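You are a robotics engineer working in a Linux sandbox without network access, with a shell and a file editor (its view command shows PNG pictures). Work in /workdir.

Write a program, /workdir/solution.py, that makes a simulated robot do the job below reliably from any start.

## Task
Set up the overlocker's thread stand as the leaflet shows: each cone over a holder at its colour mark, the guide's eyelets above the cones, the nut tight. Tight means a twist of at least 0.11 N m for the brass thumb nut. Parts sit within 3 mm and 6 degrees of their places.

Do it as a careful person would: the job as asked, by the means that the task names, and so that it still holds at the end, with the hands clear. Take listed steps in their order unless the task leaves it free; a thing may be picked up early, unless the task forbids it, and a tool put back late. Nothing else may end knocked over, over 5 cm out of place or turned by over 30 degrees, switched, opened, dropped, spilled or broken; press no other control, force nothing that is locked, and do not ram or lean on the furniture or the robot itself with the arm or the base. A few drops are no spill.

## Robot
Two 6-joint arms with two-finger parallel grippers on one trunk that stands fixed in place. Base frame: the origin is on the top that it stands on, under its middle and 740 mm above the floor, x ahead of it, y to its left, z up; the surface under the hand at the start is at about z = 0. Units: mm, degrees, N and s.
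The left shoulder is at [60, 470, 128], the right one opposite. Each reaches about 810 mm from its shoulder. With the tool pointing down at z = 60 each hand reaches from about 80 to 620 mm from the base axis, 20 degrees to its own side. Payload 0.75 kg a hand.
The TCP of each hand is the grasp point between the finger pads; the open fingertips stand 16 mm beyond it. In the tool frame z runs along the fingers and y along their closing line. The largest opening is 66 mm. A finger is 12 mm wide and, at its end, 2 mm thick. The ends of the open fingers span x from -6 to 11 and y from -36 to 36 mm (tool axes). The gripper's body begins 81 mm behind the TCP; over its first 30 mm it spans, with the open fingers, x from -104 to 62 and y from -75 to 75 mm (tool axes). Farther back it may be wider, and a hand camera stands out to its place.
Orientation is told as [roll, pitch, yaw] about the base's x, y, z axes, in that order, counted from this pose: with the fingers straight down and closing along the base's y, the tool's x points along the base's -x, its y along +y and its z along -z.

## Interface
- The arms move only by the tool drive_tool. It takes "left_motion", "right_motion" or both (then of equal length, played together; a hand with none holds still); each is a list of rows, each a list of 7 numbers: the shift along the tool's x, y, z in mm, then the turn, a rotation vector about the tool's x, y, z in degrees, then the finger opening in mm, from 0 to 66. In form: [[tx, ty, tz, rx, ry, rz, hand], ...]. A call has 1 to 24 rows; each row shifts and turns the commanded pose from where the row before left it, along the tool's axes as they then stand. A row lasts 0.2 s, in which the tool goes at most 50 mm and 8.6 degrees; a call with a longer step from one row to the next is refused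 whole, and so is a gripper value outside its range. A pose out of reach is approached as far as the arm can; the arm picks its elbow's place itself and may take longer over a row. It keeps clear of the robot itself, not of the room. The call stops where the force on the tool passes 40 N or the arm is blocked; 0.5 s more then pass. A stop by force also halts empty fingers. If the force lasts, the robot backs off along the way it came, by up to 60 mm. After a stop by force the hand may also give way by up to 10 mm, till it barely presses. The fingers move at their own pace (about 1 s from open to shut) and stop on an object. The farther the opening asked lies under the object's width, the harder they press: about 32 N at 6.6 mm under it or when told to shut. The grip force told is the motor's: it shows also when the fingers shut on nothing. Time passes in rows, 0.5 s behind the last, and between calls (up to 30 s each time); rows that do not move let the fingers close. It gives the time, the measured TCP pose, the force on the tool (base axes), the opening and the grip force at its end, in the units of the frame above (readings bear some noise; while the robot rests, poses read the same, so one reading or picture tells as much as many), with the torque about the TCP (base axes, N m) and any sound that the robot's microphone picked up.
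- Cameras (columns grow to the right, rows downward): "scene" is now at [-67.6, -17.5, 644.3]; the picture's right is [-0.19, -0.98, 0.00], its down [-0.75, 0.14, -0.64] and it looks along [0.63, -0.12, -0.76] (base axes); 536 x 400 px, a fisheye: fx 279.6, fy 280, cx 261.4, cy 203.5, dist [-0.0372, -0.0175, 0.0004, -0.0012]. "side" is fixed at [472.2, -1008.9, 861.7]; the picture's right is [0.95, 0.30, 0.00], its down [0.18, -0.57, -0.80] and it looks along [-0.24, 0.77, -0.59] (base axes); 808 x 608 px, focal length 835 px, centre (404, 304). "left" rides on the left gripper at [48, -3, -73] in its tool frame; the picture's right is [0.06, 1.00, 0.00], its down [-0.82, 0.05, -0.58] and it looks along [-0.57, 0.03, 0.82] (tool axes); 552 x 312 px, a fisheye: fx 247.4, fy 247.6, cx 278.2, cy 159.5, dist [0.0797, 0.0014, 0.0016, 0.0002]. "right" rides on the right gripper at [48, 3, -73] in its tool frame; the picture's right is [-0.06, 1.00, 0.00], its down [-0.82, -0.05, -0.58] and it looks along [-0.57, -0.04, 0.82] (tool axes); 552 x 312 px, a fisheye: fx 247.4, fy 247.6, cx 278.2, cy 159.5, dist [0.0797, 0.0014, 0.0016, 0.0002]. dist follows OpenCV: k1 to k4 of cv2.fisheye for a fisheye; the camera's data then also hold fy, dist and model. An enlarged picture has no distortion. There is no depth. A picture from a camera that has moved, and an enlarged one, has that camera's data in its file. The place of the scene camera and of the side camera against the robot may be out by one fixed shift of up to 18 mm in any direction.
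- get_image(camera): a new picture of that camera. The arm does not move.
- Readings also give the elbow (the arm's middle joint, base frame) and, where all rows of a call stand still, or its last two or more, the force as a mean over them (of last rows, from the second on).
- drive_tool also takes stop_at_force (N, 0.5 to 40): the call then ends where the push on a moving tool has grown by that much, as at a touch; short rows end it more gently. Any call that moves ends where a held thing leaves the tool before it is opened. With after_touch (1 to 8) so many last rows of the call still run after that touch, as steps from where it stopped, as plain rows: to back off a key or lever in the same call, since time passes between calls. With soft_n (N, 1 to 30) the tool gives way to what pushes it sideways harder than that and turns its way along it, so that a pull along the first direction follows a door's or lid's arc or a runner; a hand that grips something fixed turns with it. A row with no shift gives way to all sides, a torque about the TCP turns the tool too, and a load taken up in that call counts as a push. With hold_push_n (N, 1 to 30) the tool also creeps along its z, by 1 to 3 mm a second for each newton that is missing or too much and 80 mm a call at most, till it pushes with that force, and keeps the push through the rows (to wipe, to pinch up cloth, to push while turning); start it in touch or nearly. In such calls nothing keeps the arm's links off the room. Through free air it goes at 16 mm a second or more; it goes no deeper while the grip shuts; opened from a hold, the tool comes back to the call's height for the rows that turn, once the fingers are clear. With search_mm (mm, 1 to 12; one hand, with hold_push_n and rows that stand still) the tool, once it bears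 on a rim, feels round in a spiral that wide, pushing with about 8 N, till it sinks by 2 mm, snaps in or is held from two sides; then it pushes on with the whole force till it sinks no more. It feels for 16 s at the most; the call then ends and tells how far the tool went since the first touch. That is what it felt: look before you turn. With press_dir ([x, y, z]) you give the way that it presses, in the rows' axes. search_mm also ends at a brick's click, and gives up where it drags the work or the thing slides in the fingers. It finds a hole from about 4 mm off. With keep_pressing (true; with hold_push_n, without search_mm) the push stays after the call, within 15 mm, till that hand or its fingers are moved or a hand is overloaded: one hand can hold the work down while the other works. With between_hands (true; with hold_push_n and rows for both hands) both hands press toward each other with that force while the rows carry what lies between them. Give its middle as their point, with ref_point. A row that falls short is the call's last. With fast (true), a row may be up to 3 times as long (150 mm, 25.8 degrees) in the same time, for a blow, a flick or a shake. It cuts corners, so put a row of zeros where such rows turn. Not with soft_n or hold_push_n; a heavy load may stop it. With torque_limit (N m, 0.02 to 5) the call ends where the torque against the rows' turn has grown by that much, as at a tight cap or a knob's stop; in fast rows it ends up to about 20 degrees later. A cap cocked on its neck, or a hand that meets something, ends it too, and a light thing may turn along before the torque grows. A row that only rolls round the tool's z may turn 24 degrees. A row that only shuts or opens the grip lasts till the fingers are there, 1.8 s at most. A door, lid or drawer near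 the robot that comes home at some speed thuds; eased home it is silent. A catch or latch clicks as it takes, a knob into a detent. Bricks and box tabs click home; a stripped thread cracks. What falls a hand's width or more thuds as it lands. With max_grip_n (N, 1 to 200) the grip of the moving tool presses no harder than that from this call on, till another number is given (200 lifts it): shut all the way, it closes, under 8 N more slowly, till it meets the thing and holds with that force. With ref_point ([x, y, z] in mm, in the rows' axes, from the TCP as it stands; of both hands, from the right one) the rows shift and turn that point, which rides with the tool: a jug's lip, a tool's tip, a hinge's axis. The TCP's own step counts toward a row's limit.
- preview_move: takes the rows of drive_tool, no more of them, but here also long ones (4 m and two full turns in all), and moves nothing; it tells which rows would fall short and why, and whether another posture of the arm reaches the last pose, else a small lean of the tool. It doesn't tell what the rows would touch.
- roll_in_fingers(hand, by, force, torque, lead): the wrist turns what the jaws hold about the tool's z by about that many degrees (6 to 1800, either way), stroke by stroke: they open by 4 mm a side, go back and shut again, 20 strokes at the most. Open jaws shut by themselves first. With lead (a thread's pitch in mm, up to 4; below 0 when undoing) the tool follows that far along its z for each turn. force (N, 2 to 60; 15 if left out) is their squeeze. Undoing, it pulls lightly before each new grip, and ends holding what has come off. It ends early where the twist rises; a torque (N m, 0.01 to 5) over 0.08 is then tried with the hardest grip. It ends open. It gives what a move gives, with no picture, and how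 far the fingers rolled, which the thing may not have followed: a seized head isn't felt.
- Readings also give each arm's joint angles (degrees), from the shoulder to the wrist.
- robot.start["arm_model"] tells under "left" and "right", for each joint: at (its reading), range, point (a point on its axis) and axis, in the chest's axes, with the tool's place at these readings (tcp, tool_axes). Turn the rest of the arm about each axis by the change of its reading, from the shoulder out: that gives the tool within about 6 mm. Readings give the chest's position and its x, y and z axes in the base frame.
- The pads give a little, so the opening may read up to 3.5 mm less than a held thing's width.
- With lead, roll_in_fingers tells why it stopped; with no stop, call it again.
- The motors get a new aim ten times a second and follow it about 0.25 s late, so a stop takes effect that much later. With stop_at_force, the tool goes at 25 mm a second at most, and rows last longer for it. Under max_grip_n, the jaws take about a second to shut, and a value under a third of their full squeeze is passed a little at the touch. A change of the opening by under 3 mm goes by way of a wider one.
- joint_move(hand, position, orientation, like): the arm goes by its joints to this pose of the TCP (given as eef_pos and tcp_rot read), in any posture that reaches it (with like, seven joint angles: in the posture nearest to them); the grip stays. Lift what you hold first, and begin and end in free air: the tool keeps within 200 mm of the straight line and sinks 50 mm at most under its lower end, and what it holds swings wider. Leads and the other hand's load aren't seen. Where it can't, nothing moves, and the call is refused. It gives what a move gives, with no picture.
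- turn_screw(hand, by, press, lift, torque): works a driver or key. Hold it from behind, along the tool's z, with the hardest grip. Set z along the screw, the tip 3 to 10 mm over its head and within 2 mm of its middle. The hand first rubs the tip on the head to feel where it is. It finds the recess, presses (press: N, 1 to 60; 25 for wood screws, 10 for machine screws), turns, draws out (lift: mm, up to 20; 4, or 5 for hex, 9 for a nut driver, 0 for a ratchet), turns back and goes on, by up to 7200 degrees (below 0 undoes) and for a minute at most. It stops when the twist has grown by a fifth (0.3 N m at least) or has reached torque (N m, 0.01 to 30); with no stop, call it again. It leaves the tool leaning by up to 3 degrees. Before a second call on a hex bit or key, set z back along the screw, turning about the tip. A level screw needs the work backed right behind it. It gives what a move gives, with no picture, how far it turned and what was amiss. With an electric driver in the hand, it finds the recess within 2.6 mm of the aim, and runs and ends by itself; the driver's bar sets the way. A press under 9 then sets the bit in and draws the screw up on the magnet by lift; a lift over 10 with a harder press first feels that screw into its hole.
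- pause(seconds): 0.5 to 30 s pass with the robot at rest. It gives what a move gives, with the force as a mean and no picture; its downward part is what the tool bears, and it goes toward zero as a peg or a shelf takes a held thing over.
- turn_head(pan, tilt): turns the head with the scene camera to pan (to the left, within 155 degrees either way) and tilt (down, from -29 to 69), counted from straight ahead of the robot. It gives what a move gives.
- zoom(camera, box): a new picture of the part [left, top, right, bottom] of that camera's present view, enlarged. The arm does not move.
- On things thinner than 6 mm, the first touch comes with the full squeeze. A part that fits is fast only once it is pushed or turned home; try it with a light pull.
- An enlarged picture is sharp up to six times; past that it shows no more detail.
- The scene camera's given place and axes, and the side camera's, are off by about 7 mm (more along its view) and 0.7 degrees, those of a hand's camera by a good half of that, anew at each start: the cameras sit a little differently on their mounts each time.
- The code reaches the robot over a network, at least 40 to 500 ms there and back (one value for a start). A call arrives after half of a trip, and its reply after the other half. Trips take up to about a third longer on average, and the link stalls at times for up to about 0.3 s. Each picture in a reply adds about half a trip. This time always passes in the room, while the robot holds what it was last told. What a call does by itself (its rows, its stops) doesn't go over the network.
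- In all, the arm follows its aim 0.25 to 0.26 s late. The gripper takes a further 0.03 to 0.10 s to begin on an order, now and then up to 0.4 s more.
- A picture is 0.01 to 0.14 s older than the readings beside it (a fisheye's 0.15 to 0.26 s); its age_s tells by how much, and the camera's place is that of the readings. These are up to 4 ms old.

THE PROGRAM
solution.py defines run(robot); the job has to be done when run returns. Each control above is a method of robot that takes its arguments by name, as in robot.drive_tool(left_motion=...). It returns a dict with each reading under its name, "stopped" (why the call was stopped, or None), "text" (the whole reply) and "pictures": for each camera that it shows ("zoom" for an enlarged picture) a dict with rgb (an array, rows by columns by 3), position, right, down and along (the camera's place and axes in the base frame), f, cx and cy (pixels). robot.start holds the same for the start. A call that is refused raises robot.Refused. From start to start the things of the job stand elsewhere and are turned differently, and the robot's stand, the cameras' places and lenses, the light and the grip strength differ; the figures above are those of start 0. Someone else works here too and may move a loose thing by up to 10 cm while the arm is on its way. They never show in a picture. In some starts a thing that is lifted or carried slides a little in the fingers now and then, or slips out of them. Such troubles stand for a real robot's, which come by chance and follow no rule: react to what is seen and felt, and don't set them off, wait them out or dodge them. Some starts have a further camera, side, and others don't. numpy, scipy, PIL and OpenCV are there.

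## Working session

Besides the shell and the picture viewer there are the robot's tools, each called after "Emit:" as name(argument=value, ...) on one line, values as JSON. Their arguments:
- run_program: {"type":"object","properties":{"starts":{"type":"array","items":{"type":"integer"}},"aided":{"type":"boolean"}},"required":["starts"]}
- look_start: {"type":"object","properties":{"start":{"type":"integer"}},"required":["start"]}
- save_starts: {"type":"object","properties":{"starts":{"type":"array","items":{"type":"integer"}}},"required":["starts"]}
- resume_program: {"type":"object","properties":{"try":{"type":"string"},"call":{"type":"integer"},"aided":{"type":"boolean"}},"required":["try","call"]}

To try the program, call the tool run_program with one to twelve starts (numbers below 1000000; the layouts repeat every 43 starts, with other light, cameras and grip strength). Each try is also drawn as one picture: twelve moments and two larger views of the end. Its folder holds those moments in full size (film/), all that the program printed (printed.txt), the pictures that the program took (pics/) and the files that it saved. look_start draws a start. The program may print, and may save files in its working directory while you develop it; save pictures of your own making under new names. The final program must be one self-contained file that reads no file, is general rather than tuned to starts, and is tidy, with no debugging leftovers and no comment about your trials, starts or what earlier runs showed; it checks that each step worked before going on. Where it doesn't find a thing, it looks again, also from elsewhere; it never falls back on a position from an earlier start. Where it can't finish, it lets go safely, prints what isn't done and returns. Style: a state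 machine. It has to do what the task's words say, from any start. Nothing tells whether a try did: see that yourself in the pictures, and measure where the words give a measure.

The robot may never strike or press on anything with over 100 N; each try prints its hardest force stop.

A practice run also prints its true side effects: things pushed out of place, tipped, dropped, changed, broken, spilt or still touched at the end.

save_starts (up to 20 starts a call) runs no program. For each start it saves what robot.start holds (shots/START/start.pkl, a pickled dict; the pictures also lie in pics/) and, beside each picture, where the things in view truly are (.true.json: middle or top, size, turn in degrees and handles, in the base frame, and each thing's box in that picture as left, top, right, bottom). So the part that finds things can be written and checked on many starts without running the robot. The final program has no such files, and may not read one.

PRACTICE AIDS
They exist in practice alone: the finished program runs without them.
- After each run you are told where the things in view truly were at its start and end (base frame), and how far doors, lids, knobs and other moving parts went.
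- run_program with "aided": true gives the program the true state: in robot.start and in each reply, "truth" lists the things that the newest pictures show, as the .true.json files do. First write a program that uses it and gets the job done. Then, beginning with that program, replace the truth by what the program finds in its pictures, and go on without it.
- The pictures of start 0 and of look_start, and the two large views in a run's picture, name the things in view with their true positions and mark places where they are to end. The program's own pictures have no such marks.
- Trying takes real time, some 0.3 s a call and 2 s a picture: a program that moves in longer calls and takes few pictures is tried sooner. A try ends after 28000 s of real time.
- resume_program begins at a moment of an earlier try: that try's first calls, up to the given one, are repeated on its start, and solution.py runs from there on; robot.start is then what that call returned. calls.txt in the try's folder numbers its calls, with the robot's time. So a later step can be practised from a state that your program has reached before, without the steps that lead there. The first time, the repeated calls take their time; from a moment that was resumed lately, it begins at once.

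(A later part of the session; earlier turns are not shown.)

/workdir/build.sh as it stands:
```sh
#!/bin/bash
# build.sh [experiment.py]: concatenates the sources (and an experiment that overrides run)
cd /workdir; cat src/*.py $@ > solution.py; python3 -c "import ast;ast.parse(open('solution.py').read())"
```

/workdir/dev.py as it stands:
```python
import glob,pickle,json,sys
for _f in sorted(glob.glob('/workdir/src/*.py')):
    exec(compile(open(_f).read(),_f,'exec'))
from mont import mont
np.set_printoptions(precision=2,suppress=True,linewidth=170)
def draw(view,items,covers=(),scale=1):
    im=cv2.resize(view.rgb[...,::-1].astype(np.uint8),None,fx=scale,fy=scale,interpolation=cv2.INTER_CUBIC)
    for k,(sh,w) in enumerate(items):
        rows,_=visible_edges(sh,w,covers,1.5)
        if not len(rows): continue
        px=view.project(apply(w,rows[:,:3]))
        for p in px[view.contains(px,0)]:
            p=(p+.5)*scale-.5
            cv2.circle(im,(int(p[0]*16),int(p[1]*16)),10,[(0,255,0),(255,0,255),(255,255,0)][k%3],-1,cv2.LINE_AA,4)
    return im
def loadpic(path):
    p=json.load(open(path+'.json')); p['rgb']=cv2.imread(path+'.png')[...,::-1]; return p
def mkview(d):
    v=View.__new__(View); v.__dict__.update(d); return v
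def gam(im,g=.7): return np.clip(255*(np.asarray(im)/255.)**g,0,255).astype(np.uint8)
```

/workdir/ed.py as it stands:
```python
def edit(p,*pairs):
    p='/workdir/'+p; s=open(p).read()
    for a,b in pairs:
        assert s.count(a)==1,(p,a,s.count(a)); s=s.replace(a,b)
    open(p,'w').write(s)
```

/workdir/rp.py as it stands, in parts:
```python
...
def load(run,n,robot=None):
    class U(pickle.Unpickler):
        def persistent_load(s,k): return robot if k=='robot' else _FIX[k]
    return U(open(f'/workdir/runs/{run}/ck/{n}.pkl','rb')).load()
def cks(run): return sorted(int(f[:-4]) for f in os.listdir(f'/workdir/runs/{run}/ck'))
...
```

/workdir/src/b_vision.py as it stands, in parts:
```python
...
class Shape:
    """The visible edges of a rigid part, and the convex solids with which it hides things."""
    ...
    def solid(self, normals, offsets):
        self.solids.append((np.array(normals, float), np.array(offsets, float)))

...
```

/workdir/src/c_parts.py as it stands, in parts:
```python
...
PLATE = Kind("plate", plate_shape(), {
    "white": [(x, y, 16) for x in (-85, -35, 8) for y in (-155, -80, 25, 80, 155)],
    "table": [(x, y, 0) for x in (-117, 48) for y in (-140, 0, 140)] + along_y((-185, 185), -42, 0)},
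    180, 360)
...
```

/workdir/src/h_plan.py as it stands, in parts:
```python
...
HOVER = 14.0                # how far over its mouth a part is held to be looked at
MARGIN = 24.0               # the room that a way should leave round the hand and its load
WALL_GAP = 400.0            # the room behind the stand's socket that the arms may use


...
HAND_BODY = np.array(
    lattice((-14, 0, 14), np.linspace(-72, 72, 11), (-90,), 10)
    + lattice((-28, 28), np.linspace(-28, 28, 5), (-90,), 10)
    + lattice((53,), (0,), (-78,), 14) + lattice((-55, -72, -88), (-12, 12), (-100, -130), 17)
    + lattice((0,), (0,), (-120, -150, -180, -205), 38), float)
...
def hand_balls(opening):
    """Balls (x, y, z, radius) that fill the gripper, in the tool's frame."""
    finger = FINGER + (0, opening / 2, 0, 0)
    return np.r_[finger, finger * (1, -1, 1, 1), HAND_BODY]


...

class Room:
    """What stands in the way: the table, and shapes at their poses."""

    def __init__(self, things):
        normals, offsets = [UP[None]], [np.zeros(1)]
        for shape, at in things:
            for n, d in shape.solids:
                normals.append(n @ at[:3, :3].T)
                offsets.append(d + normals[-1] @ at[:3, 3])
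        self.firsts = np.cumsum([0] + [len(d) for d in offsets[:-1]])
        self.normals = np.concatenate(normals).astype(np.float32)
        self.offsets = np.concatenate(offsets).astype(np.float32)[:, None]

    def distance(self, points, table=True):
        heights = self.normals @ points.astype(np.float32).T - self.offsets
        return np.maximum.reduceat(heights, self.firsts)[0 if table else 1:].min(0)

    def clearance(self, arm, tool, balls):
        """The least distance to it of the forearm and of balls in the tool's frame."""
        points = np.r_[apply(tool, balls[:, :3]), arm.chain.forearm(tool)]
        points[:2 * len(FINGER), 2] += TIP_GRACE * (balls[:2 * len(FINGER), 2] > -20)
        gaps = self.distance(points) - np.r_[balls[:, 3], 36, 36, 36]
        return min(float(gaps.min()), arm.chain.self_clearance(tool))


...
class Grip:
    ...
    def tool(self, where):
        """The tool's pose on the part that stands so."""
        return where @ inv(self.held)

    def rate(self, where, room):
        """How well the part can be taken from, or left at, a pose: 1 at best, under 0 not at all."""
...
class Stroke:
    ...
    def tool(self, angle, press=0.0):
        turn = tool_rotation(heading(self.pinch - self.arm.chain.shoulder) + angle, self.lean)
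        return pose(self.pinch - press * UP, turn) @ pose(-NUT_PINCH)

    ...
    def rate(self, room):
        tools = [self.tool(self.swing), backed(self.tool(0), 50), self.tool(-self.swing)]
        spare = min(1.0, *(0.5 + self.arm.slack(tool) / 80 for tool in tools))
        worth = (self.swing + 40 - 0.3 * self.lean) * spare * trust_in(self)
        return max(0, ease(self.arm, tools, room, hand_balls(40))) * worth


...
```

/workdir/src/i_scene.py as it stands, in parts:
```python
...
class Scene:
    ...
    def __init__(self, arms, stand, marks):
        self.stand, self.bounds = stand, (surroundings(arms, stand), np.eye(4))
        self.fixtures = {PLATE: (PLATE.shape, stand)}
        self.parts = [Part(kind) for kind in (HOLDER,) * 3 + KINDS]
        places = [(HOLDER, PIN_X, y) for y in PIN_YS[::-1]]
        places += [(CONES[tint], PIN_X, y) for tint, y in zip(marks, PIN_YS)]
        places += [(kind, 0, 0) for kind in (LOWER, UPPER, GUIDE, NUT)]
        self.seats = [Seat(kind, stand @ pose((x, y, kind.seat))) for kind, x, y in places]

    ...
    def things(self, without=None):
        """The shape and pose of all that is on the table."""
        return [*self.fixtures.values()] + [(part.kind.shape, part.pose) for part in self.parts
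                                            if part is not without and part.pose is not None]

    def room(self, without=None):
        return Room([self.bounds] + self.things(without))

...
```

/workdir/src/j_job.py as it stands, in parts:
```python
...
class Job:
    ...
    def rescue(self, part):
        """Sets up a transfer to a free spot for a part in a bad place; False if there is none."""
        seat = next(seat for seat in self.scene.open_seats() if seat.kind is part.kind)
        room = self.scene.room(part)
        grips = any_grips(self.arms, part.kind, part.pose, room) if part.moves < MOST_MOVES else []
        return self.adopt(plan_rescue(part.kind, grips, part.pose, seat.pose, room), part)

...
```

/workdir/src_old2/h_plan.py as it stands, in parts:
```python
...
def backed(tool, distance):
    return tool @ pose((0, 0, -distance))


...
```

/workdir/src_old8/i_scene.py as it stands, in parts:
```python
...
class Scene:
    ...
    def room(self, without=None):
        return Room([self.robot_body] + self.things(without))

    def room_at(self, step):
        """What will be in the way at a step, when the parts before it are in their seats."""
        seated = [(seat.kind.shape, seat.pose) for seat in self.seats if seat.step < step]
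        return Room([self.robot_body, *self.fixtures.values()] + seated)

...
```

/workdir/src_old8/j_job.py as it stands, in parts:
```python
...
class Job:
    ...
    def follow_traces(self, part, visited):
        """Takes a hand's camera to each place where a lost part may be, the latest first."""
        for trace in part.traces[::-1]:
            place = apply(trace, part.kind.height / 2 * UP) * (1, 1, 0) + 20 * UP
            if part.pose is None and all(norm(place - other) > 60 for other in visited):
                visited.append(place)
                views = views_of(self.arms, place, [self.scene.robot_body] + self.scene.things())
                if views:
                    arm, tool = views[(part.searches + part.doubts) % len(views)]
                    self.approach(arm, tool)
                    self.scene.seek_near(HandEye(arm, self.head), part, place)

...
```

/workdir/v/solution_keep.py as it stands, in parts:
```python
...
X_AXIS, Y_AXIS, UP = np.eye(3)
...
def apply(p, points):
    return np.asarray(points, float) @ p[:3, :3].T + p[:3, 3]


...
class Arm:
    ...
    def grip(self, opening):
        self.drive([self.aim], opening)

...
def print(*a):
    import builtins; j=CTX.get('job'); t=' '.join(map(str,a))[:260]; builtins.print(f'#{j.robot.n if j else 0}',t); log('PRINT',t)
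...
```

```bash
cd /workdir && cp src_old8/*.py src/ && python3 - <<'EOF'
from ed import edit
edit('src/h_plan.py',
('''MARGIN = 24.0               # the room that a way should leave round the hand and its load
''','''MARGIN = 24.0               # the room that a way should leave round the hand and its load
WALL_GAP = 400.0            # the room between the stand's socket and the wall behind it
'''),
('''class Room:
''','''def wall_shape():
    shape = Shape()
    shape.solid([-X_AXIS], [-WALL_GAP])
    return shape


class Room:
'''))
edit('src/i_scene.py',
('''        self.fixtures = {PLATE: (PLATE.shape, stand)}
''','''        self.bounds = [self.robot_body, (wall_shape(), stand)]
        self.fixtures = {PLATE: (PLATE.shape, stand)}
'''),
('Room([self.robot_body] + self.things(without))','Room(self.bounds + self.things(without))'),
('Room([self.robot_body, *self.fixtures.values()] + seated)','Room([*self.bounds, *self.fixtures.values(), *seated])'))
edit('src/j_job.py',('[self.scene.robot_body] + self.scene.things()','self.scene.bounds + self.scene.things()'))
EOF
diff -r src_old8 src; cat > t98.py <<'EOF'
from rp import *
job,_=load('057_start218',522)
sc=job.scene; sc.bounds=[sc.robot_body,(wall_shape(),sc.stand)]
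g=job.grip; room=sc.room(job.part)
t=backed(g.tool(job.part.pose),g.standoff)
print(room.clearance(g.arm,t,hand_balls(66)), apply(t,HAND_BODY[:,:3])[:,0].max(), g.rate(job.part.pose,room))
job,_=load('057_start218',493)
sc=job.scene; sc.bounds=[sc.robot_body,(wall_shape(),sc.stand)]
print(job.rescue(job.part),job.grip.lean,job.goal.round(1))
EOF
python3 t98.py; sed -n 225,250p src/j_job.py
```

```text
diff -r src_old8/h_plan.py src/h_plan.py
6a7
> WALL_GAP = 400.0            # the room between the stand's socket and the wall behind it
39a41,46
>     return shape
> 
> 
> def wall_shape():
>     shape = Shape()
>     shape.solid([-X_AXIS], [-WALL_GAP])
diff -r src_old8/i_scene.py src/i_scene.py
57a58
>         self.bounds = [self.robot_body, (wall_shape(), stand)]
84c85
<         return Room([self.robot_body] + self.things(without))
---
>         return Room(self.bounds + self.things(without))
89c90
<         return Room([self.robot_body, *self.fixtures.values()] + seated)
---
>         return Room([*self.bounds, *self.fixtures.values(), *seated])
diff -r src_old8/j_job.py src/j_job.py
214c214
<                 views = views_of(self.arms, place, [self.scene.robot_body] + self.scene.things())
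---
>                 views = views_of(self.arms, place, self.scene.bounds + self.scene.things())
-53.076171875 636.8568308710534 -0.39175837240957145
True 126 [[  0.1   0.1   1.  339. ]
 [ -0.7  -0.7   0.1 199.3]
 [  0.7  -0.7  -0.   11.4]
 [  0.    0.    0.    1. ]]
            now = self.scene.room(part)
            return now, self.scene.room_at(seat.step) if early else now

        parts = sorted((part for part in self.scene.loose(seat.kind) if not part.astray()),
                       key=lambda part: apart(part.pose, seat.pose))
        plans = [(plan_transfer(self.arms, seat.kind, part.pose, seat.pose, rooms(part)[1]), part)
                 for part in parts]
        best, part = max(plans, key=lambda plan: plan[0].score, default=(Transfer(), None))
        if best.score < 0.5 and parts and parts[0].moves < MOST_MOVES:
            relay = plan_relay(self.arms, seat.kind, parts[0].pose, seat.pose, *rooms(parts[0]))
            if relay.score > 1.35 * best.score:
                return self.adopt(relay, parts[0])
        if early and part:
            part.cleared = best.score > 0
            return False
        return self.adopt(best, part, seat) or any(self.rescue(part) for part in parts)

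    def rescue(self, part):
        """Sets up a transfer to a free spot for a part in a bad place; False if there is none."""
        seat = next(seat for seat in self.scene.open_seats() if seat.kind is part.kind)
        room = self.scene.room(part)
        grips = any_grips(self.arms, part.kind, part.pose, room) if part.moves < MOST_MOVES else []
        return self.adopt(plan_rescue(part.kind, grips, part.pose, seat.pose, room), part)

    def adopt(self, transfer, part, seat=None):
        self.part, self.seat, self.grip, self.goal = part, seat, transfer.grip, transfer.goal
```

```bash
cd /workdir && ./build.sh x/harness.py
```

```text
(no output)
```

Emit:
run_program(starts=[261,264,268,279,284,260,258,270,265,274,278,267])

```text
start 261: the program ran to its end; ended at 1175 s after 754 calls; force stops 0; side effects: none; picture: runs/058_start261/film.png
truly, at the start (base frame, mm): white cone holder middle [121.0, 232.0, 20.0], turned -30.0 degrees; white cone holder middle [157.0, 352.0, 20.0], turned 176.0 degrees; white cone holder middle [201.0, 169.0, 20.0], turned -170.0 degrees; white cone holder middle [206.0, 281.0, 20.0], turned -157.0 degrees; yellow thread cone middle [259.0, -465.0, 55.0], turned 140.0 degrees; teal thread cone middle [12.0, -240.0, 55.0], turned 50.0 degrees; black thread cone middle [100.0, -329.0, 55.0], turned -101.0 degrees; red thread cone middle [230.0, -327.0, 55.0], turned -64.0 degrees; silver lower mast middle [290.0, 285.0, 59.0], turned -90.0 degrees; black upper mast middle [290.0, 215.0, 53.0], turned -90.0 degrees; grey thread guide middle [285.0, -96.0, 7.0], turned -87.0 degrees; brass thumb nut middle [264.0, 118.0, 6.0], turned 81.0 degrees; leaflet middle [486.0, -110.0, 133.0], turned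 -93.0 degrees
truly, at the end (base frame, mm): white cone holder middle [145.0, -11.0, 36.0], turned -17.0 degrees; white cone holder middle [145.0, 67.0, 36.0], turned -107.0 degrees; white cone holder middle [145.0, -167.0, 36.0], turned -174.0 degrees; white cone holder middle [145.0, -88.0, 36.0], turned 159.0 degrees; yellow thread cone middle [146.0, 68.0, 71.0], turned -141.0 degrees; teal thread cone middle [145.0, -11.0, 71.0], turned 32.0 degrees; black thread cone middle [144.0, -88.0, 71.0], turned -109.0 degrees; red thread cone middle [145.0, -168.0, 71.0], turned -31.0 degrees; silver lower mast middle [205.0, -50.0, 71.0], turned -90.0 degrees; black upper mast middle [205.0, -50.0, 155.0], turned -88.0 degrees; grey thread guide middle [176.0, -50.0, 183.0], turned -90.0 degrees; brass thumb nut middle [205.0, -50.0, 196.0], turned 77.0 degrees
#100 fetch: the holder is not where it was
#754 The thread stand is set up.
#754 end t1175 calls 754 seated 12 troubles {'fetch': 1}

start 264: the program ran to its end; ended at 1395 s after 728 calls; force stops 0; side effects: none; picture: runs/058_start264/film.png
truly, at the start (base frame, mm): white cone holder middle [110.0, 209.0, 20.0], turned -65.0 degrees; white cone holder middle [0.0, 239.0, 20.0], turned 159.0 degrees; white cone holder middle [216.0, 203.0, 20.0], turned -127.0 degrees; white cone holder middle [146.0, 316.0, 20.0], turned 58.0 degrees; yellow thread cone middle [427.0, -424.0, 55.0], turned -1.0 degrees; teal thread cone middle [84.0, -236.0, 55.0], turned 97.0 degrees; black thread cone middle [193.0, -458.0, 55.0], turned -98.0 degrees; red thread cone middle [202.0, -297.0, 55.0], turned -25.0 degrees; silver lower mast middle [340.0, 285.0, 59.0], turned -90.0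 degrees; black upper mast middle [340.0, 215.0, 53.0], turned -90.0 degrees; grey thread guide middle [343.0, -92.0, 7.0], turned -86.0 degrees; brass thumb nut middle [346.0, 136.0, 6.0], turned -57.0 degrees; leaflet middle [528.0, 48.0, 133.0], turned -96.0 degrees
truly, at the end (base frame, mm): white cone holder middle [195.0, -89.0, 36.0], turned -76.0 degrees; white cone holder middle [195.0, -11.0, 36.0], turned -168.0 degrees; white cone holder middle [195.0, -167.0, 36.0], turned -146.0 degrees; white cone holder middle [195.0, 66.0, 36.0], turned 46.0 degrees; yellow thread cone middle [195.0, 67.0, 71.0], turned 66.0 degrees; teal thread cone middle [195.0, -10.0, 71.0], turned 89.0 degrees; black thread cone middle [197.0, -89.0, 71.0], turned -66.0 degrees; red thread cone middle [194.0, -166.0, 71.0], turned -10.0 degrees; silver lower mast middle [255.0, -50.0, 71.0], turned -93.0 degrees; black upper mast middle [255.0, -50.0, 155.0], turned -90.0 degrees; grey thread guide middle [226.0, -49.0, 183.0], turned -91.0 degrees; brass thumb nut middle [255.0, -50.0, 196.0], turned -88.0 degrees
#728 The thread stand is set up.
#728 end t1394 calls 728 seated 12 troubles {}

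start 268: the program ran to its end; ended at 1092 s after 696 calls; force stops 0; side effects: none; picture: runs/058_start268/film.png
truly, at the start (base frame, mm): white cone holder middle [116.0, 207.0, 20.0], turned -166.0 degrees; white cone holder middle [20.0, 279.0, 20.0], turned 44.0 degrees; white cone holder middle [353.0, 153.0, 20.0], turned -165.0 degrees; white cone holder middle [263.0, 286.0, 20.0], turned 55.0 degrees; yellow thread cone middle [237.0, -304.0, 55.0], turned -62.0 degrees; teal thread cone middle [48.0, -194.0, 55.0], turned -4.0 degrees; black thread cone middle [41.0, -295.0, 55.0], turned -155.0 degrees; red thread cone middle [359.0, -270.0, 55.0], turned -49.0 degrees; silver lower mast middle [340.0, 335.0, 59.0], turned -90.0 degrees; black upper mast middle [340.0, 265.0, 53.0], turned -90.0 degrees; grey thread guide middle [348.0, -71.0, 7.0], turned -82.0 degrees; brass thumb nut middle [424.0, 172.0, 6.0], turned -145.0 degrees; leaflet middle [519.0, -83.0, 133.0], turned -90.0 degrees
truly, at the end (base frame, mm): white cone holder middle [195.0, -39.0, 36.0], turned 179.0 degrees; white cone holder middle [195.0, 38.0, 36.0], turned 65.0 degrees; white cone holder middle [195.0, -118.0, 36.0], turned 180.0 degrees; white cone holder middle [195.0, 117.0, 36.0], turned 28.0 degrees; yellow thread cone middle [195.0, 116.0, 71.0], turned -28.0 degrees; teal thread cone middle [194.0, 37.0, 71.0], turned -19.0 degrees; black thread cone middle [194.0, -40.0, 71.0], turned -173.0 degrees; red thread cone middle [195.0, -117.0, 71.0], turned -12.0 degrees; silver lower mast middle [255.0, 0.0, 71.0], turned -93.0 degrees; black upper mast middle [255.0, 0.0, 155.0], turned -90.0 degrees; grey thread guide middle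 [226.0, 0.0, 183.0], turned -90.0 degrees; brass thumb nut middle [255.0, 0.0, 196.0], turned -171.0 degrees
#137 fetch: the holder is not where it was
#696 The thread stand is set up.
#696 end t1092 calls 696 seated 12 troubles {'fetch': 1}

start 279: the program ran to its end; ended at 1169 s after 719 calls; force stops 0; side effects: none; picture: runs/058_start279/film.png
truly, at the start (base frame, mm): white cone holder middle [167.0, 176.0, 20.0], turned 6.0 degrees; white cone holder middle [11.0, 185.0, 20.0], turned -70.0 degrees; white cone holder middle [168.0, 267.0, 20.0], turned 92.0 degrees; white cone holder middle [206.0, 355.0, 20.0], turned 147.0 degrees; yellow thread cone middle [412.0, -378.0, 55.0], turned 68.0 degrees; teal thread cone middle [75.0, -135.0, 55.0], turned 74.0 degrees; black thread cone middle [118.0, -271.0, 55.0], turned 162.0 degrees; red thread cone middle [247.0, -316.0, 55.0], turned 121.0 degrees; silver lower mast middle [340.0, 285.0, 59.0], turned -90.0 degrees; black upper mast middle [340.0, 215.0, 53.0], turned -90.0 degrees; grey thread guide middle [362.0, -98.0, 7.0], turned -90.0 degrees; brass thumb nut middle [334.0, 108.0, 6.0], turned 121.0 degrees; leaflet middle [552.0, -39.0, 133.0], turned -85.0 degrees
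truly, at the end (base frame, mm): white cone holder middle [195.0, -167.0, 36.0], turned 8.0 degrees; white cone holder middle [195.0, -90.0, 36.0], turned -62.0 degrees; white cone holder middle [195.0, -11.0, 36.0], turned 79.0 degrees; white cone holder middle [195.0, 67.0, 36.0], turned 140.0 degrees; yellow thread cone middle [195.0, 69.0, 71.0], turned 128.0 degrees; teal thread cone middle [194.0, -10.0, 71.0], turned 75.0 degrees; black thread cone middle [194.0, -90.0, 71.0], turned 157.0 degrees; red thread cone middle [194.0, -167.0, 71.0], turned 147.0 degrees; silver lower mast middle [255.0, -50.0, 71.0], turned -90.0 degrees; black upper mast middle [255.0, -49.0, 155.0], turned -89.0 degrees; grey thread guide middle [226.0, -50.0, 183.0], turned -90.0 degrees; brass thumb nut middle [255.0, -49.0, 196.0], turned 95.0 degrees
#260 fetch: the teal cone is not where it was
#719 The thread stand is set up.
#719 end t1169 calls 719 seated 12 troubles {'fetch': 1}

start 284: the program ran to its end; ended at 1253 s after 689 calls; force stops 0; side effects: none; picture: runs/058_start284/film.png
truly, at the start (base frame, mm): white cone holder middle [138.0, 238.0, 20.0], turned 176.0 degrees; white cone holder middle [211.0, 375.0, 20.0], turned -57.0 degrees; white cone holder middle [364.0, 158.0, 20.0], turned 10.0 degrees; white cone holder middle [220.0, 214.0, 20.0], turned -176.0 degrees; yellow thread cone middle [388.0, -421.0, 55.0], turned 145.0 degrees; teal thread cone middle [73.0, -102.0, 55.0], turned -135.0 degrees; black thread cone middle [0.0, -294.0, 55.0], turned 133.0 degrees; red thread cone middle [369.0, -323.0, 55.0], turned 92.0 degrees; silver lower mast middle [340.0, 335.0, 59.0], turned -90.0 degrees; black upper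 mast middle [340.0, 265.0, 53.0], turned -90.0 degrees; grey thread guide middle [339.0, -119.0, 7.0], turned -90.0 degrees; brass thumb nut middle [396.0, 60.0, 6.0], turned -48.0 degrees; leaflet middle [541.0, 19.0, 133.0], turned -86.0 degrees
truly, at the end (base frame, mm): white cone holder middle [195.0, -39.0, 36.0], turned 158.0 degrees; white cone holder middle [195.0, 117.0, 36.0], turned -63.0 degrees; white cone holder middle [195.0, -116.0, 36.0], turned -5.0 degrees; white cone holder middle [195.0, 39.0, 36.0], turned 156.0 degrees; yellow thread cone middle [195.0, 116.0, 71.0], turned -144.0 degrees; teal thread cone middle [195.0, 40.0, 71.0], turned -150.0 degrees; black thread cone middle [194.0, -39.0, 71.0], turned 96.0 degrees; red thread cone middle [195.0, -117.0, 71.0], turned 140.0 degrees; silver lower mast middle [255.0, 0.0, 71.0], turned -93.0 degrees; black upper mast middle [255.0, 0.0, 155.0], turned -90.0 degrees; grey thread guide middle [226.0, 0.0, 183.0], turned -90.0 degrees; brass thumb nut middle [255.0, 0.0, 196.0], turned -91.0 degrees
#114 fetch: the holder is not where it was
#689 The thread stand is set up.
#689 end t1253 calls 689 seated 12 troubles {'fetch': 1}

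start 260: the program ran to its end; ended at 1534 s after 844 calls; force stops 0; side effects: none; picture: runs/058_start260/film.png
truly, at the start (base frame, mm): white cone holder middle [308.0, 127.0, 20.0], turned 177.0 degrees; white cone holder middle [311.0, 236.0, 20.0], turned -169.0 degrees; white cone holder middle [385.0, 115.0, 20.0], turned -101.0 degrees; white cone holder middle [402.0, 332.0, 20.0], turned 72.0 degrees; yellow thread cone middle [466.0, -409.0, 55.0], turned 97.0 degrees; teal thread cone middle [147.0, -311.0, 55.0], turned -99.0 degrees; black thread cone middle [357.0, -503.0, 55.0], turned -59.0 degrees; red thread cone middle [293.0, -350.0, 55.0], turned 40.0 degrees; silver lower mast middle [440.0, 235.0, 59.0], turned -90.0 degrees; black upper mast middle [440.0, 165.0, 53.0], turned -90.0 degrees; grey thread guide middle [473.0, -158.0, 7.0], turned -91.0 degrees; brass thumb nut middle [457.0, 63.0, 6.0], turned 88.0 degrees; leaflet middle [640.0, -15.0, 133.0], turned -93.0 degrees
truly, at the end (base frame, mm): white cone holder middle [295.0, -217.0, 36.0], turned 158.0 degrees; white cone holder middle [294.0, -61.0, 36.0], turned 168.0 degrees; white cone holder middle [295.0, -139.0, 36.0], turned -89.0 degrees; white cone holder middle [295.0, 18.0, 36.0], turned 34.0 degrees; yellow thread cone middle [296.0, 17.0, 71.0], turned 154.0 degrees; teal thread cone middle [294.0, -63.0, 71.0], turned -97.0 degrees; black thread cone middle [295.0, -139.0, 71.0], turned 2.0 degrees; red thread cone middle [294.0, -218.0, 71.0], turned 61.0 degrees; silver lower mast middle [355.0, -100.0, 71.0], turned -90.0 degrees; black upper mast middle [355.0, -100.0, 155.0], turned -87.0 degrees; grey thread guide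 middle [325.0, -100.0, 183.0], turned -90.0 degrees; brass thumb nut middle [355.0, -100.0, 196.0], turned 4.0 degrees
#844 The thread stand is set up.
#844 end t1534 calls 844 seated 12 troubles {}

start 258: the program ran to its end; ended at 1438 s after 727 calls; force stops 0; side effects: none; picture: runs/058_start258/film.png
truly, at the start (base frame, mm): white cone holder middle [166.0, 143.0, 20.0], turned 92.0 degrees; white cone holder middle [210.0, 284.0, 20.0], turned -92.0 degrees; white cone holder middle [354.0, 215.0, 20.0], turned -85.0 degrees; white cone holder middle [317.0, 311.0, 20.0], turned 98.0 degrees; yellow thread cone middle [282.0, -354.0, 55.0], turned 110.0 degrees; teal thread cone middle [144.0, -153.0, 55.0], turned 39.0 degrees; black thread cone middle [141.0, -313.0, 55.0], turned -139.0 degrees; red thread cone middle [386.0, -236.0, 55.0], turned -101.0 degrees; silver lower mast middle [440.0, 335.0, 59.0], turned -90.0 degrees; black upper mast middle [440.0, 265.0, 53.0], turned -90.0 degrees; grey thread guide middle [469.0, -50.0, 7.0], turned -95.0 degrees; brass thumb nut middle [391.0, 53.0, 6.0], turned -176.0 degrees; leaflet middle [640.0, -93.0, 133.0], turned -91.0 degrees
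truly, at the end (base frame, mm): white cone holder middle [295.0, -117.0, 36.0], turned 67.0 degrees; white cone holder middle [295.0, 39.0, 36.0], turned -101.0 degrees; white cone holder middle [295.0, -38.0, 36.0], turned -94.0 degrees; white cone holder middle [295.0, 117.0, 36.0], turned 74.0 degrees; yellow thread cone middle [294.0, 118.0, 71.0], turned 148.0 degrees; teal thread cone middle [295.0, 40.0, 71.0], turned 30.0 degrees; black thread cone middle [293.0, -40.0, 71.0], turned -140.0 degrees; red thread cone middle [296.0, -116.0, 71.0], turned -82.0 degrees; silver lower mast middle [355.0, 0.0, 71.0], turned -92.0 degrees; black upper mast middle [355.0, 0.0, 155.0], turned -88.0 degrees; grey thread guide middle [325.0, 0.0, 183.0], turned -90.0 degrees; brass thumb nut middle [355.0, 0.0, 196.0], turned 102.0 degrees
#727 The thread stand is set up.
#727 end t1438 calls 727 seated 12 troubles {}

start 270: the program ran to its end; ended at 1298 s after 814 calls; force stops 1, the hardest at 40 N; side effects: none; picture: runs/058_start270/film.png
truly, at the start (base frame, mm): white cone holder middle [218.0, 81.0, 20.0], turned -142.0 degrees; white cone holder middle [222.0, 243.0, 20.0], turned -148.0 degrees; white cone holder middle [296.0, 91.0, 20.0], turned 3.0 degrees; white cone holder middle [333.0, 247.0, 20.0], turned -48.0 degrees; yellow thread cone middle [499.0, -539.0, 55.0], turned 42.0 degrees; teal thread cone middle [217.0, -360.0, 55.0], turned 55.0 degrees; black thread cone middle [202.0, -509.0, 55.0], turned -110.0 degrees; red thread cone middle [378.0, -431.0, 55.0], turned 118.0 degrees; silver lower mast middle [440.0, 185.0, 59.0], turned -90.0 degrees; black upper mast middle [440.0, 115.0, 53.0],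 turned -90.0 degrees; grey thread guide middle [449.0, -220.0, 7.0], turned -82.0 degrees; brass thumb nut middle [512.0, 65.0, 6.0], turned -43.0 degrees; leaflet middle [633.0, -241.0, 133.0], turned -87.0 degrees
truly, at the end (base frame, mm): white cone holder middle [295.0, -267.0, 36.0], turned -164.0 degrees; white cone holder middle [295.0, -33.0, 36.0], turned -158.0 degrees; white cone holder middle [295.0, -189.0, 36.0], turned -17.0 degrees; white cone holder middle [295.0, -110.0, 36.0], turned -76.0 degrees; yellow thread cone middle [294.0, -33.0, 71.0], turned 108.0 degrees; teal thread cone middle [294.0, -111.0, 71.0], turned 77.0 degrees; black thread cone middle [294.0, -189.0, 71.0], turned -56.0 degrees; red thread cone middle [295.0, -267.0, 71.0], turned 163.0 degrees; silver lower mast middle [355.0, -150.0, 71.0], turned -91.0 degrees; black upper mast middle [355.0, -150.0, 155.0], turned -89.0 degrees; grey thread guide middle [325.0, -150.0, 183.0], turned -90.0 degrees; brass thumb nut middle [355.0, -150.0, 196.0], turned -160.0 degrees
#76 carry: the holder has slid till the fingers hold only its tip
#258 carry: stopped in row 16 (left hand): the force on the tool passed its limit at 40 N (the readings are from after the stop); the commanded pose is now the measured one
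#433 fetch: stopped in row 6 (right hand): the held thing left the tool; the commanded pose is now the measured one
#814 The thread stand is set up.
#814 end t1298 calls 814 seated 12 troubles {'carry': 2, 'fetch': 1}

start 265: the program ran to its end; ended at 1486 s after 844 calls; force stops 0; side effects: none; picture: runs/058_start265/film.png
truly, at the start (base frame, mm): white cone holder middle [201.0, 244.0, 20.0], turned 17.0 degrees; white cone holder middle [215.0, 339.0, 20.0], turned -66.0 degrees; white cone holder middle [337.0, 301.0, 20.0], turned -120.0 degrees; white cone holder middle [319.0, 449.0, 20.0], turned -98.0 degrees; yellow thread cone middle [265.0, -274.0, 55.0], turned 28.0 degrees; teal thread cone middle [189.0, -166.0, 55.0], turned 112.0 degrees; black thread cone middle [102.0, -241.0, 55.0], turned 78.0 degrees; red thread cone middle [448.0, -202.0, 55.0], turned 81.0 degrees; silver lower mast middle [440.0, 385.0, 59.0], turned -90.0 degrees; black upper mast middle [440.0, 315.0, 53.0], turned -90.0 degrees; grey thread guide middle [472.0, 41.0, 7.0], turned -84.0 degrees; brass thumb nut middle [501.0, 233.0, 6.0], turned 41.0 degrees
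truly, at the end (base frame, mm): white cone holder middle [295.0, -67.0, 36.0], turned 9.0 degrees; white cone holder middle [295.0, 167.0, 36.0], turned -74.0 degrees; white cone holder middle [295.0, 11.0, 36.0], turned 176.0 degrees; white cone holder middle [296.0, 89.0, 36.0], turned -160.0 degrees; yellow thread cone middle [295.0, 167.0, 71.0], turned 57.0 degrees; teal thread cone middle [294.0, 90.0, 71.0], turned 115.0 degrees; black thread cone middle [296.0, 12.0, 71.0], turned 62.0 degrees; red thread cone middle [294.0, -68.0, 71.0], turned 106.0 degrees; silver lower mast middle [355.0, 50.0, 71.0], turned -92.0 degrees; black upper mast middle [355.0, 50.0, 155.0], turned -90.0 degrees; grey thread guide middle [326.0, 50.0, 183.0], turned -91.0 degrees; brass thumb nut middle [355.0, 50.0, 196.0], turned -14.0 degrees
#145 fetch: the holder is not where it was
#586 carry: stopped in row 9 (left hand): the held thing left the tool; the commanded pose is now the measured one
#844 The thread stand is set up.
#844 end t1486 calls 844 seated 12 troubles {'fetch': 1, 'carry': 1}

start 274: the program ran to its end; ended at 1125 s after 741 calls; force stops 0; side effects: none; picture: runs/058_start274/film.png
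truly, at the start (base frame, mm): white cone holder middle [188.0, 221.0, 20.0], turned -80.0 degrees; white cone holder middle [118.0, 307.0, 20.0], turned -60.0 degrees; white cone holder middle [269.0, 369.0, 20.0], turned 90.0 degrees; white cone holder middle [348.0, 422.0, 20.0], turned 134.0 degrees; yellow thread cone middle [320.0, -315.0, 55.0], turned -18.0 degrees; teal thread cone middle [143.0, -56.0, 55.0], turned 166.0 degrees; black thread cone middle [174.0, -290.0, 55.0], turned -81.0 degrees; red thread cone middle [409.0, -192.0, 55.0], turned -88.0 degrees; silver lower mast middle [440.0, 435.0, 59.0], turned -90.0 degrees; black upper mast middle [440.0, 365.0, 53.0], turned -90.0 degrees; grey thread guide middle [466.0, -11.0, 7.0], turned -80.0 degrees; brass thumb nut middle [436.0, 174.0, 6.0], turned 116.0 degrees
truly, at the end (base frame, mm): white cone holder middle [295.0, -17.0, 36.0], turned -83.0 degrees; white cone holder middle [295.0, 139.0, 36.0], turned -46.0 degrees; white cone holder middle [295.0, 61.0, 36.0], turned 71.0 degrees; white cone holder middle [295.0, 217.0, 36.0], turned 25.0 degrees; yellow thread cone middle [295.0, 217.0, 71.0], turned 66.0 degrees; teal thread cone middle [294.0, 139.0, 71.0], turned -169.0 degrees; black thread cone middle [295.0, 62.0, 71.0], turned -81.0 degrees; red thread cone middle [294.0, -16.0, 71.0], turned -64.0 degrees; silver lower mast middle [355.0, 100.0, 71.0], turned -93.0 degrees; black upper mast middle [355.0, 100.0, 155.0], turned -90.0 degrees; grey thread guide middle [326.0, 100.0, 183.0], turned -90.0 degrees; brass thumb nut middle [355.0, 100.0, 196.0], turned 58.0 degrees
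#322 carry: stopped in row 7 (right hand): the held thing left the tool; the commanded pose is now the measured one
#741 The thread stand is set up.
#741 end t1125 calls 741 seated 12 troubles {'carry': 1}

start 278: the program ran to its end; ended at 1489 s after 779 calls; force stops 0; side effects: none; picture: runs/058_start278/film.png
truly, at the start (base frame, mm): white cone holder middle [124.0, 235.0, 20.0], turned -12.0 degrees; white cone holder middle [131.0, 310.0, 20.0], turned -2.0 degrees; white cone holder middle [290.0, 305.0, 20.0], turned 105.0 degrees; white cone holder middle [214.0, 291.0, 20.0], turned -71.0 degrees; yellow thread cone middle [371.0, -356.0, 55.0], turned -77.0 degrees; teal thread cone middle [30.0, -130.0, 55.0], turned -73.0 degrees; black thread cone middle [60.0, -251.0, 55.0], turned -107.0 degrees; red thread cone middle [239.0, -281.0, 55.0], turned 24.0 degrees; silver lower mast middle [390.0, 285.0, 59.0], turned -90.0 degrees; black upper mast middle [390.0, 215.0, 53.0], turned -90.0 degrees; grey thread guide middle [392.0, -94.0, 7.0], turned -92.0 degrees; brass thumb nut middle [383.0, 84.0, 6.0], turned 74.0 degrees
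truly, at the end (base frame, mm): white cone holder middle [245.0, -167.0, 36.0], turned 17.0 degrees; white cone holder middle [245.0, 66.0, 36.0], turned 2.0 degrees; white cone holder middle [245.0, -10.0, 36.0], turned 84.0 degrees; white cone holder middle [245.0, -89.0, 36.0], turned -111.0 degrees; yellow thread cone middle [246.0, 67.0, 71.0], turned -30.0 degrees; teal thread cone middle [244.0, -10.0, 71.0], turned -73.0 degrees; black thread cone middle [244.0, -89.0, 71.0], turned -135.0 degrees; red thread cone middle [246.0, -167.0, 71.0], turned 33.0 degrees; silver lower mast middle [305.0, -50.0, 71.0], turned -92.0 degrees; black upper mast middle [305.0, -50.0, 155.0], turned -88.0 degrees; grey thread guide middle [276.0, -50.0, 183.0], turned -90.0 degrees; brass thumb nut middle [305.0, -50.0, 196.0], turned 1.0 degrees
#524 fetch: the guide has slid till the fingers hold only its tip
#779 The thread stand is set up.
#779 end t1489 calls 779 seated 12 troubles {'fetch': 1}

start 267: the program ran to its end; ended at 1234 s after 781 calls; force stops 0; side effects: none; picture: runs/058_start267/film.png
truly, at the start (base frame, mm): white cone holder middle [156.0, 155.0, 20.0], turned 47.0 degrees; white cone holder middle [55.0, 205.0, 20.0], turned 144.0 degrees; white cone holder middle [380.0, 77.0, 20.0], turned 170.0 degrees; white cone holder middle [299.0, 234.0, 20.0], turned -106.0 degrees; yellow thread cone middle [289.0, -468.0, 55.0], turned -91.0 degrees; teal thread cone middle [35.0, -281.0, 55.0], turned -178.0 degrees; black thread cone middle [202.0, -522.0, 55.0], turned 169.0 degrees; red thread cone middle [204.0, -320.0, 55.0], turned -75.0 degrees; silver lower mast middle [390.0, 235.0, 59.0], turned -90.0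 degrees; black upper mast middle [390.0, 165.0, 53.0], turned -90.0 degrees; grey thread guide middle [411.0, -154.0, 7.0], turned -81.0 degrees; brass thumb nut middle [412.0, 19.0, 6.0], turned -62.0 degrees; leaflet middle [609.0, -60.0, 133.0], turned -90.0 degrees
truly, at the end (base frame, mm): white cone holder middle [245.0, -217.0, 36.0], turned 4.0 degrees; white cone holder middle [245.0, 16.0, 36.0], turned 169.0 degrees; white cone holder middle [245.0, -139.0, 36.0], turned 171.0 degrees; white cone holder middle [245.0, -62.0, 36.0], turned -136.0 degrees; yellow thread cone middle [245.0, 18.0, 71.0], turned -22.0 degrees; teal thread cone middle [245.0, -62.0, 71.0], turned 150.0 degrees; black thread cone middle [244.0, -139.0, 71.0], turned -118.0 degrees; red thread cone middle [244.0, -218.0, 71.0], turned -67.0 degrees; silver lower mast middle [305.0, -100.0, 71.0], turned -90.0 degrees; black upper mast middle [305.0, -100.0, 155.0], turned -87.0 degrees; grey thread guide middle [276.0, -100.0, 183.0], turned -89.0 degrees; brass thumb nut middle [305.0, -100.0, 196.0], turned -142.0 degrees
#339 fetch: stopped in row 6 (right hand): the held thing left the tool; the commanded pose is now the measured one
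#781 The thread stand is set up.
#781 end t1234 calls 781 seated 12 troubles {'fetch': 1}
```

```bash
cd /workdir && grep -n "#258" runs/058_start270/log.txt | head; awk '/#2[0-9][0-9] t/{f=1} /#3[1-9][0-9] t/{f=0} f' runs/058_start270/log.txt | cut -c1-200 | sed -n 20,120p; python3 -c "
from rp import *
print(cks('058_start270'))"
```

```text
198:#258 t383 r439 recover
   find#226 sHOLDER 0.91 n165 [ 0.   -0.12  0.22  0.14 -0.    0.03]
   stand True [-0.11  0.6   0.26 -0.01  0.04 -0.02]
#228 t332 r387 insert
   move#229 l 1 [297. -40. 113.] err [ 0.  -0.5 -1.2] slack 56 g 44.9
   move#230 l 1 [297. -40. 106.] err [0.5 0.  0.9] slack 59 g 44.9
   creep True calls 1 [ 0.7  -0.41  7.89] -> [ 0.3  -0.51  2.81]
   lower 10.8 [-0.22 -0.07 68.08  0.6  -0.18  0.12] F [-3.1  6.6  2.5] g 44.9
   move#233 l 1 [296. -40.  41.] err [-0.2 -0.3 -1.5] slack 74 g 44.9
   lower 8.5 [-0.66 -1.3  15.95 -0.09 -0.01  0.02] F [-0.5  0.1 11.2] g 44.9
#234 t343 r398 release
   move#237 l 1 [295. -38.  59.] err [-0.1  0.7  0.2] slack 75 g 61.0
   move#238 l 1 [292. -32.  94.] err [-1.   1.6 -1. ] slack 72 g 66.0
#238 t349 r402 check
   find#240 sHOLDER 0.93 n125 [-0.33 -1.28  0.53  0.01  0.04 -0.05]
   move#242 l 3 [295. 520. 250.] err [-1.1  0.1  0.7] slack 206 g 66.0
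   HEAD#245 holder 0.98 n131 [ 0.27 -0.49 -0.01 -0.01  0.01 29.02]
#245 t358 r411 take_stock
#246 t358 r413 choose
#246 t358 r416 fetch NUT left lean 12 turn -19 from [514.  58.   0.] to [ 170. -125.    0.] RELAY axis [0. 0. 1.] -> [0. 0. 1.] pinch [0.  0.  9.5]
   move#249 l 3 [502.  61.  73.] err [ 0.  -0.4 -2.2] slack 31 g 66.0
   find#251 sNUT 0.83 n149 [-1.46  0.   -0.71  0.17  0.22 -0.  ]
   move#252 l 2 [513.  57.  27.] err [ 0.3 -0.2 -0.5] slack 32 g 45.8
   creep True calls 2 [ 1.35 -1.28  7.45] -> [-0.17  0.56 -0.01]
   lower -0.0 [511.7  58.6  19. ] F [-19.8  19.3   0.4] g 45.8
   move#257 l 1 [513.  58.  51.] err [-0.1  0.4 -3.1] slack 25 g 22.1
#257 t378 r434 carry
   !! 258 drive_tool stopped in row 16 (left hand): the force on the tool passed its limit at 40 N (the readings are from after the stop); the commanded pose is now the measured one []
PRINT carry: stopped in row 16 (left hand): the force on the tool passed its limit at 40 N (the readings are from after the stop); the commanded pose is now the measured one
#258 t383 r439 recover
#261 t385 r442 set_aside
#261 t385 r442 carry
   move#262 l 3 [320.  50.  41.] err [-0.3 -1.6  2.8] slack 148 g 22.1
#262 t389 r446 align
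   find#264 sNUT 0.82 n93 [ 0.12 -0.04 -1.87  0.24  0.39  0.  ]
   stand True [ 0.61  0.27 -0.92  0.05 -0.04 -0.05]
#266 t391 r451 set_down
   move#267 l 1 [321.  48.  33.] err [ 0.6 -0.5  1.8] slack 154 g 22.1
   lower 6.0 [ 1.2  -0.27  7.43 -0.32 -1.01  0.16] F [ 1.1 -2.5  6.2] g 22.1
   lower 6.0 [ 0.41  0.06  2.65 -0.19 -0.64  0.26] F [-2.3  3.3  2.4] g 22.1
   lower 6.0 [ 0.06  0.26  0.87 -0.12 -0.45  0.26] F [-2.8  5.   7.8] g 22.1
#270 t398 r457 release
   move#273 l 1 [318.  54.  42.] err [-0.7  0.8 -2.8] slack 157 g 37.9
   move#274 l 1 [313.  61.  74.] err [ 0.5 -1.  -0.5] slack 153 g 66.0
#274 t403 r462 survey
   move#275 l 3 [295. 520. 250.] err [-0.5 -1.4  0.5] slack 209 g 66.0
#277 t410 r466 take_stock
#278 t410 r468 choose
#278 t410 r468 fetch NUT left lean 4 turn -19 from [320.  50.   0.] to [ 170. -100.    0.] RELAY axis [0. 0. 1.] -> [0. 0. 1.] pinch [0.  0.  9.5]
   move#280 l 3 [318.  53.  74.] err [-0.1 -1.9  1.3] slack 114 g 66.0
   find#282 sNUT 0.79 n142 [ 0.25  0.25  0.36 -0.02  0.04 -0.01]
   move#283 l 2 [322.  48.  28.] err [ 0.8  0.3 -0.4] slack 124 g 46.1
   creep True calls 2 [ 1.84 -1.28  7.57] -> [-0.04  0.58  0.13]
   lower 0.1 [320.6  50.   20. ] F [ 1.3 -0.3  4.6] g 46.1
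   move#288 l 1 [320.  50.  52.] err [-0.6  1.  -2.7] slack 119 g 21.8
#288 t427 r479 carry
   move#289 l 3 [ 170. -100.   33.] err [-0.4  0.5 -0.8] slack 37 g 21.8
#289 t432 r485 align
   find#291 sNUT 0.81 n95 [-0.06  0.07 -0.29  0.39  0.21 -0.  ]
   stand True [-0.07 -0.07  0.47 -0.02  0.02  0.03]
#293 t435 r490 set_down
   move#294 l 1 [ 170. -101.   24.] err [ 0.7  1.4 -4. ] slack 42 g 21.8
   lower 6.0 [ 0.08  0.56  0.63 -0.11 -0.24 -0.21] F [ 1.4 -9.2 11.4] g 21.8
#295 t439 r493 release
   move#298 l 1 [170. -98.  40.] err [-0.1  0.8 -2.1] slack 42 g 37.9
   move#299 l 1 [170. -94.  72.] err [ 0.   1.6 -1.6] slack 39 g 65.8
#299 t444 r497 survey
   move#301 l 3 [295. 520. 250.] err [-0.8  0.4  1.6] slack 206 g 65.8
#303 t453 r503 take_stock
#304 t453 r504 choose
#304 t453 r504 fetch cyellow right lean 0 turn 34 from [ 500. -548.    0.] to [296. -40.  16.] 
   move#306 r 3 [ 503. -548.  150.] err [-0.  -1.2 -0.6] slack 102 g 65.5
   find#308 scyellow 1.00 n315 [-1.2   1.65  0.12  0.11  0.01  1.31]
   move#309 r 2 [ 503. -546.  102.] err [ 0.6 -0.4  0.6] slack 122 g 65.5
   creep True calls 2 [ 1.2  -0.53  8.64] -> [0.59 0.2  2.12]
   lower 2.1 [ 504.1 -545.8   93.3] F [-7.7  0.7  1.1] g 65.5
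   move#314 r 1 [ 504. -546.  125.] err [-1.5  0.2 -2.6] slack 111 g 44.6
[62, 76, 80, 85, 105, 116, 131, 138, 150, 167, 174, 188, 204, 212, 224, 238, 246, 258, 262, 278, 289, 304, 316, 340, 347, 359, 379, 386, 398, 416, 423, 433, 445, 456, 474, 481, 492, 508, 521, 535, 541, 553, 569, 576, 587, 610, 616, 629, 649, 655, 743, 763, 796, 813]
```

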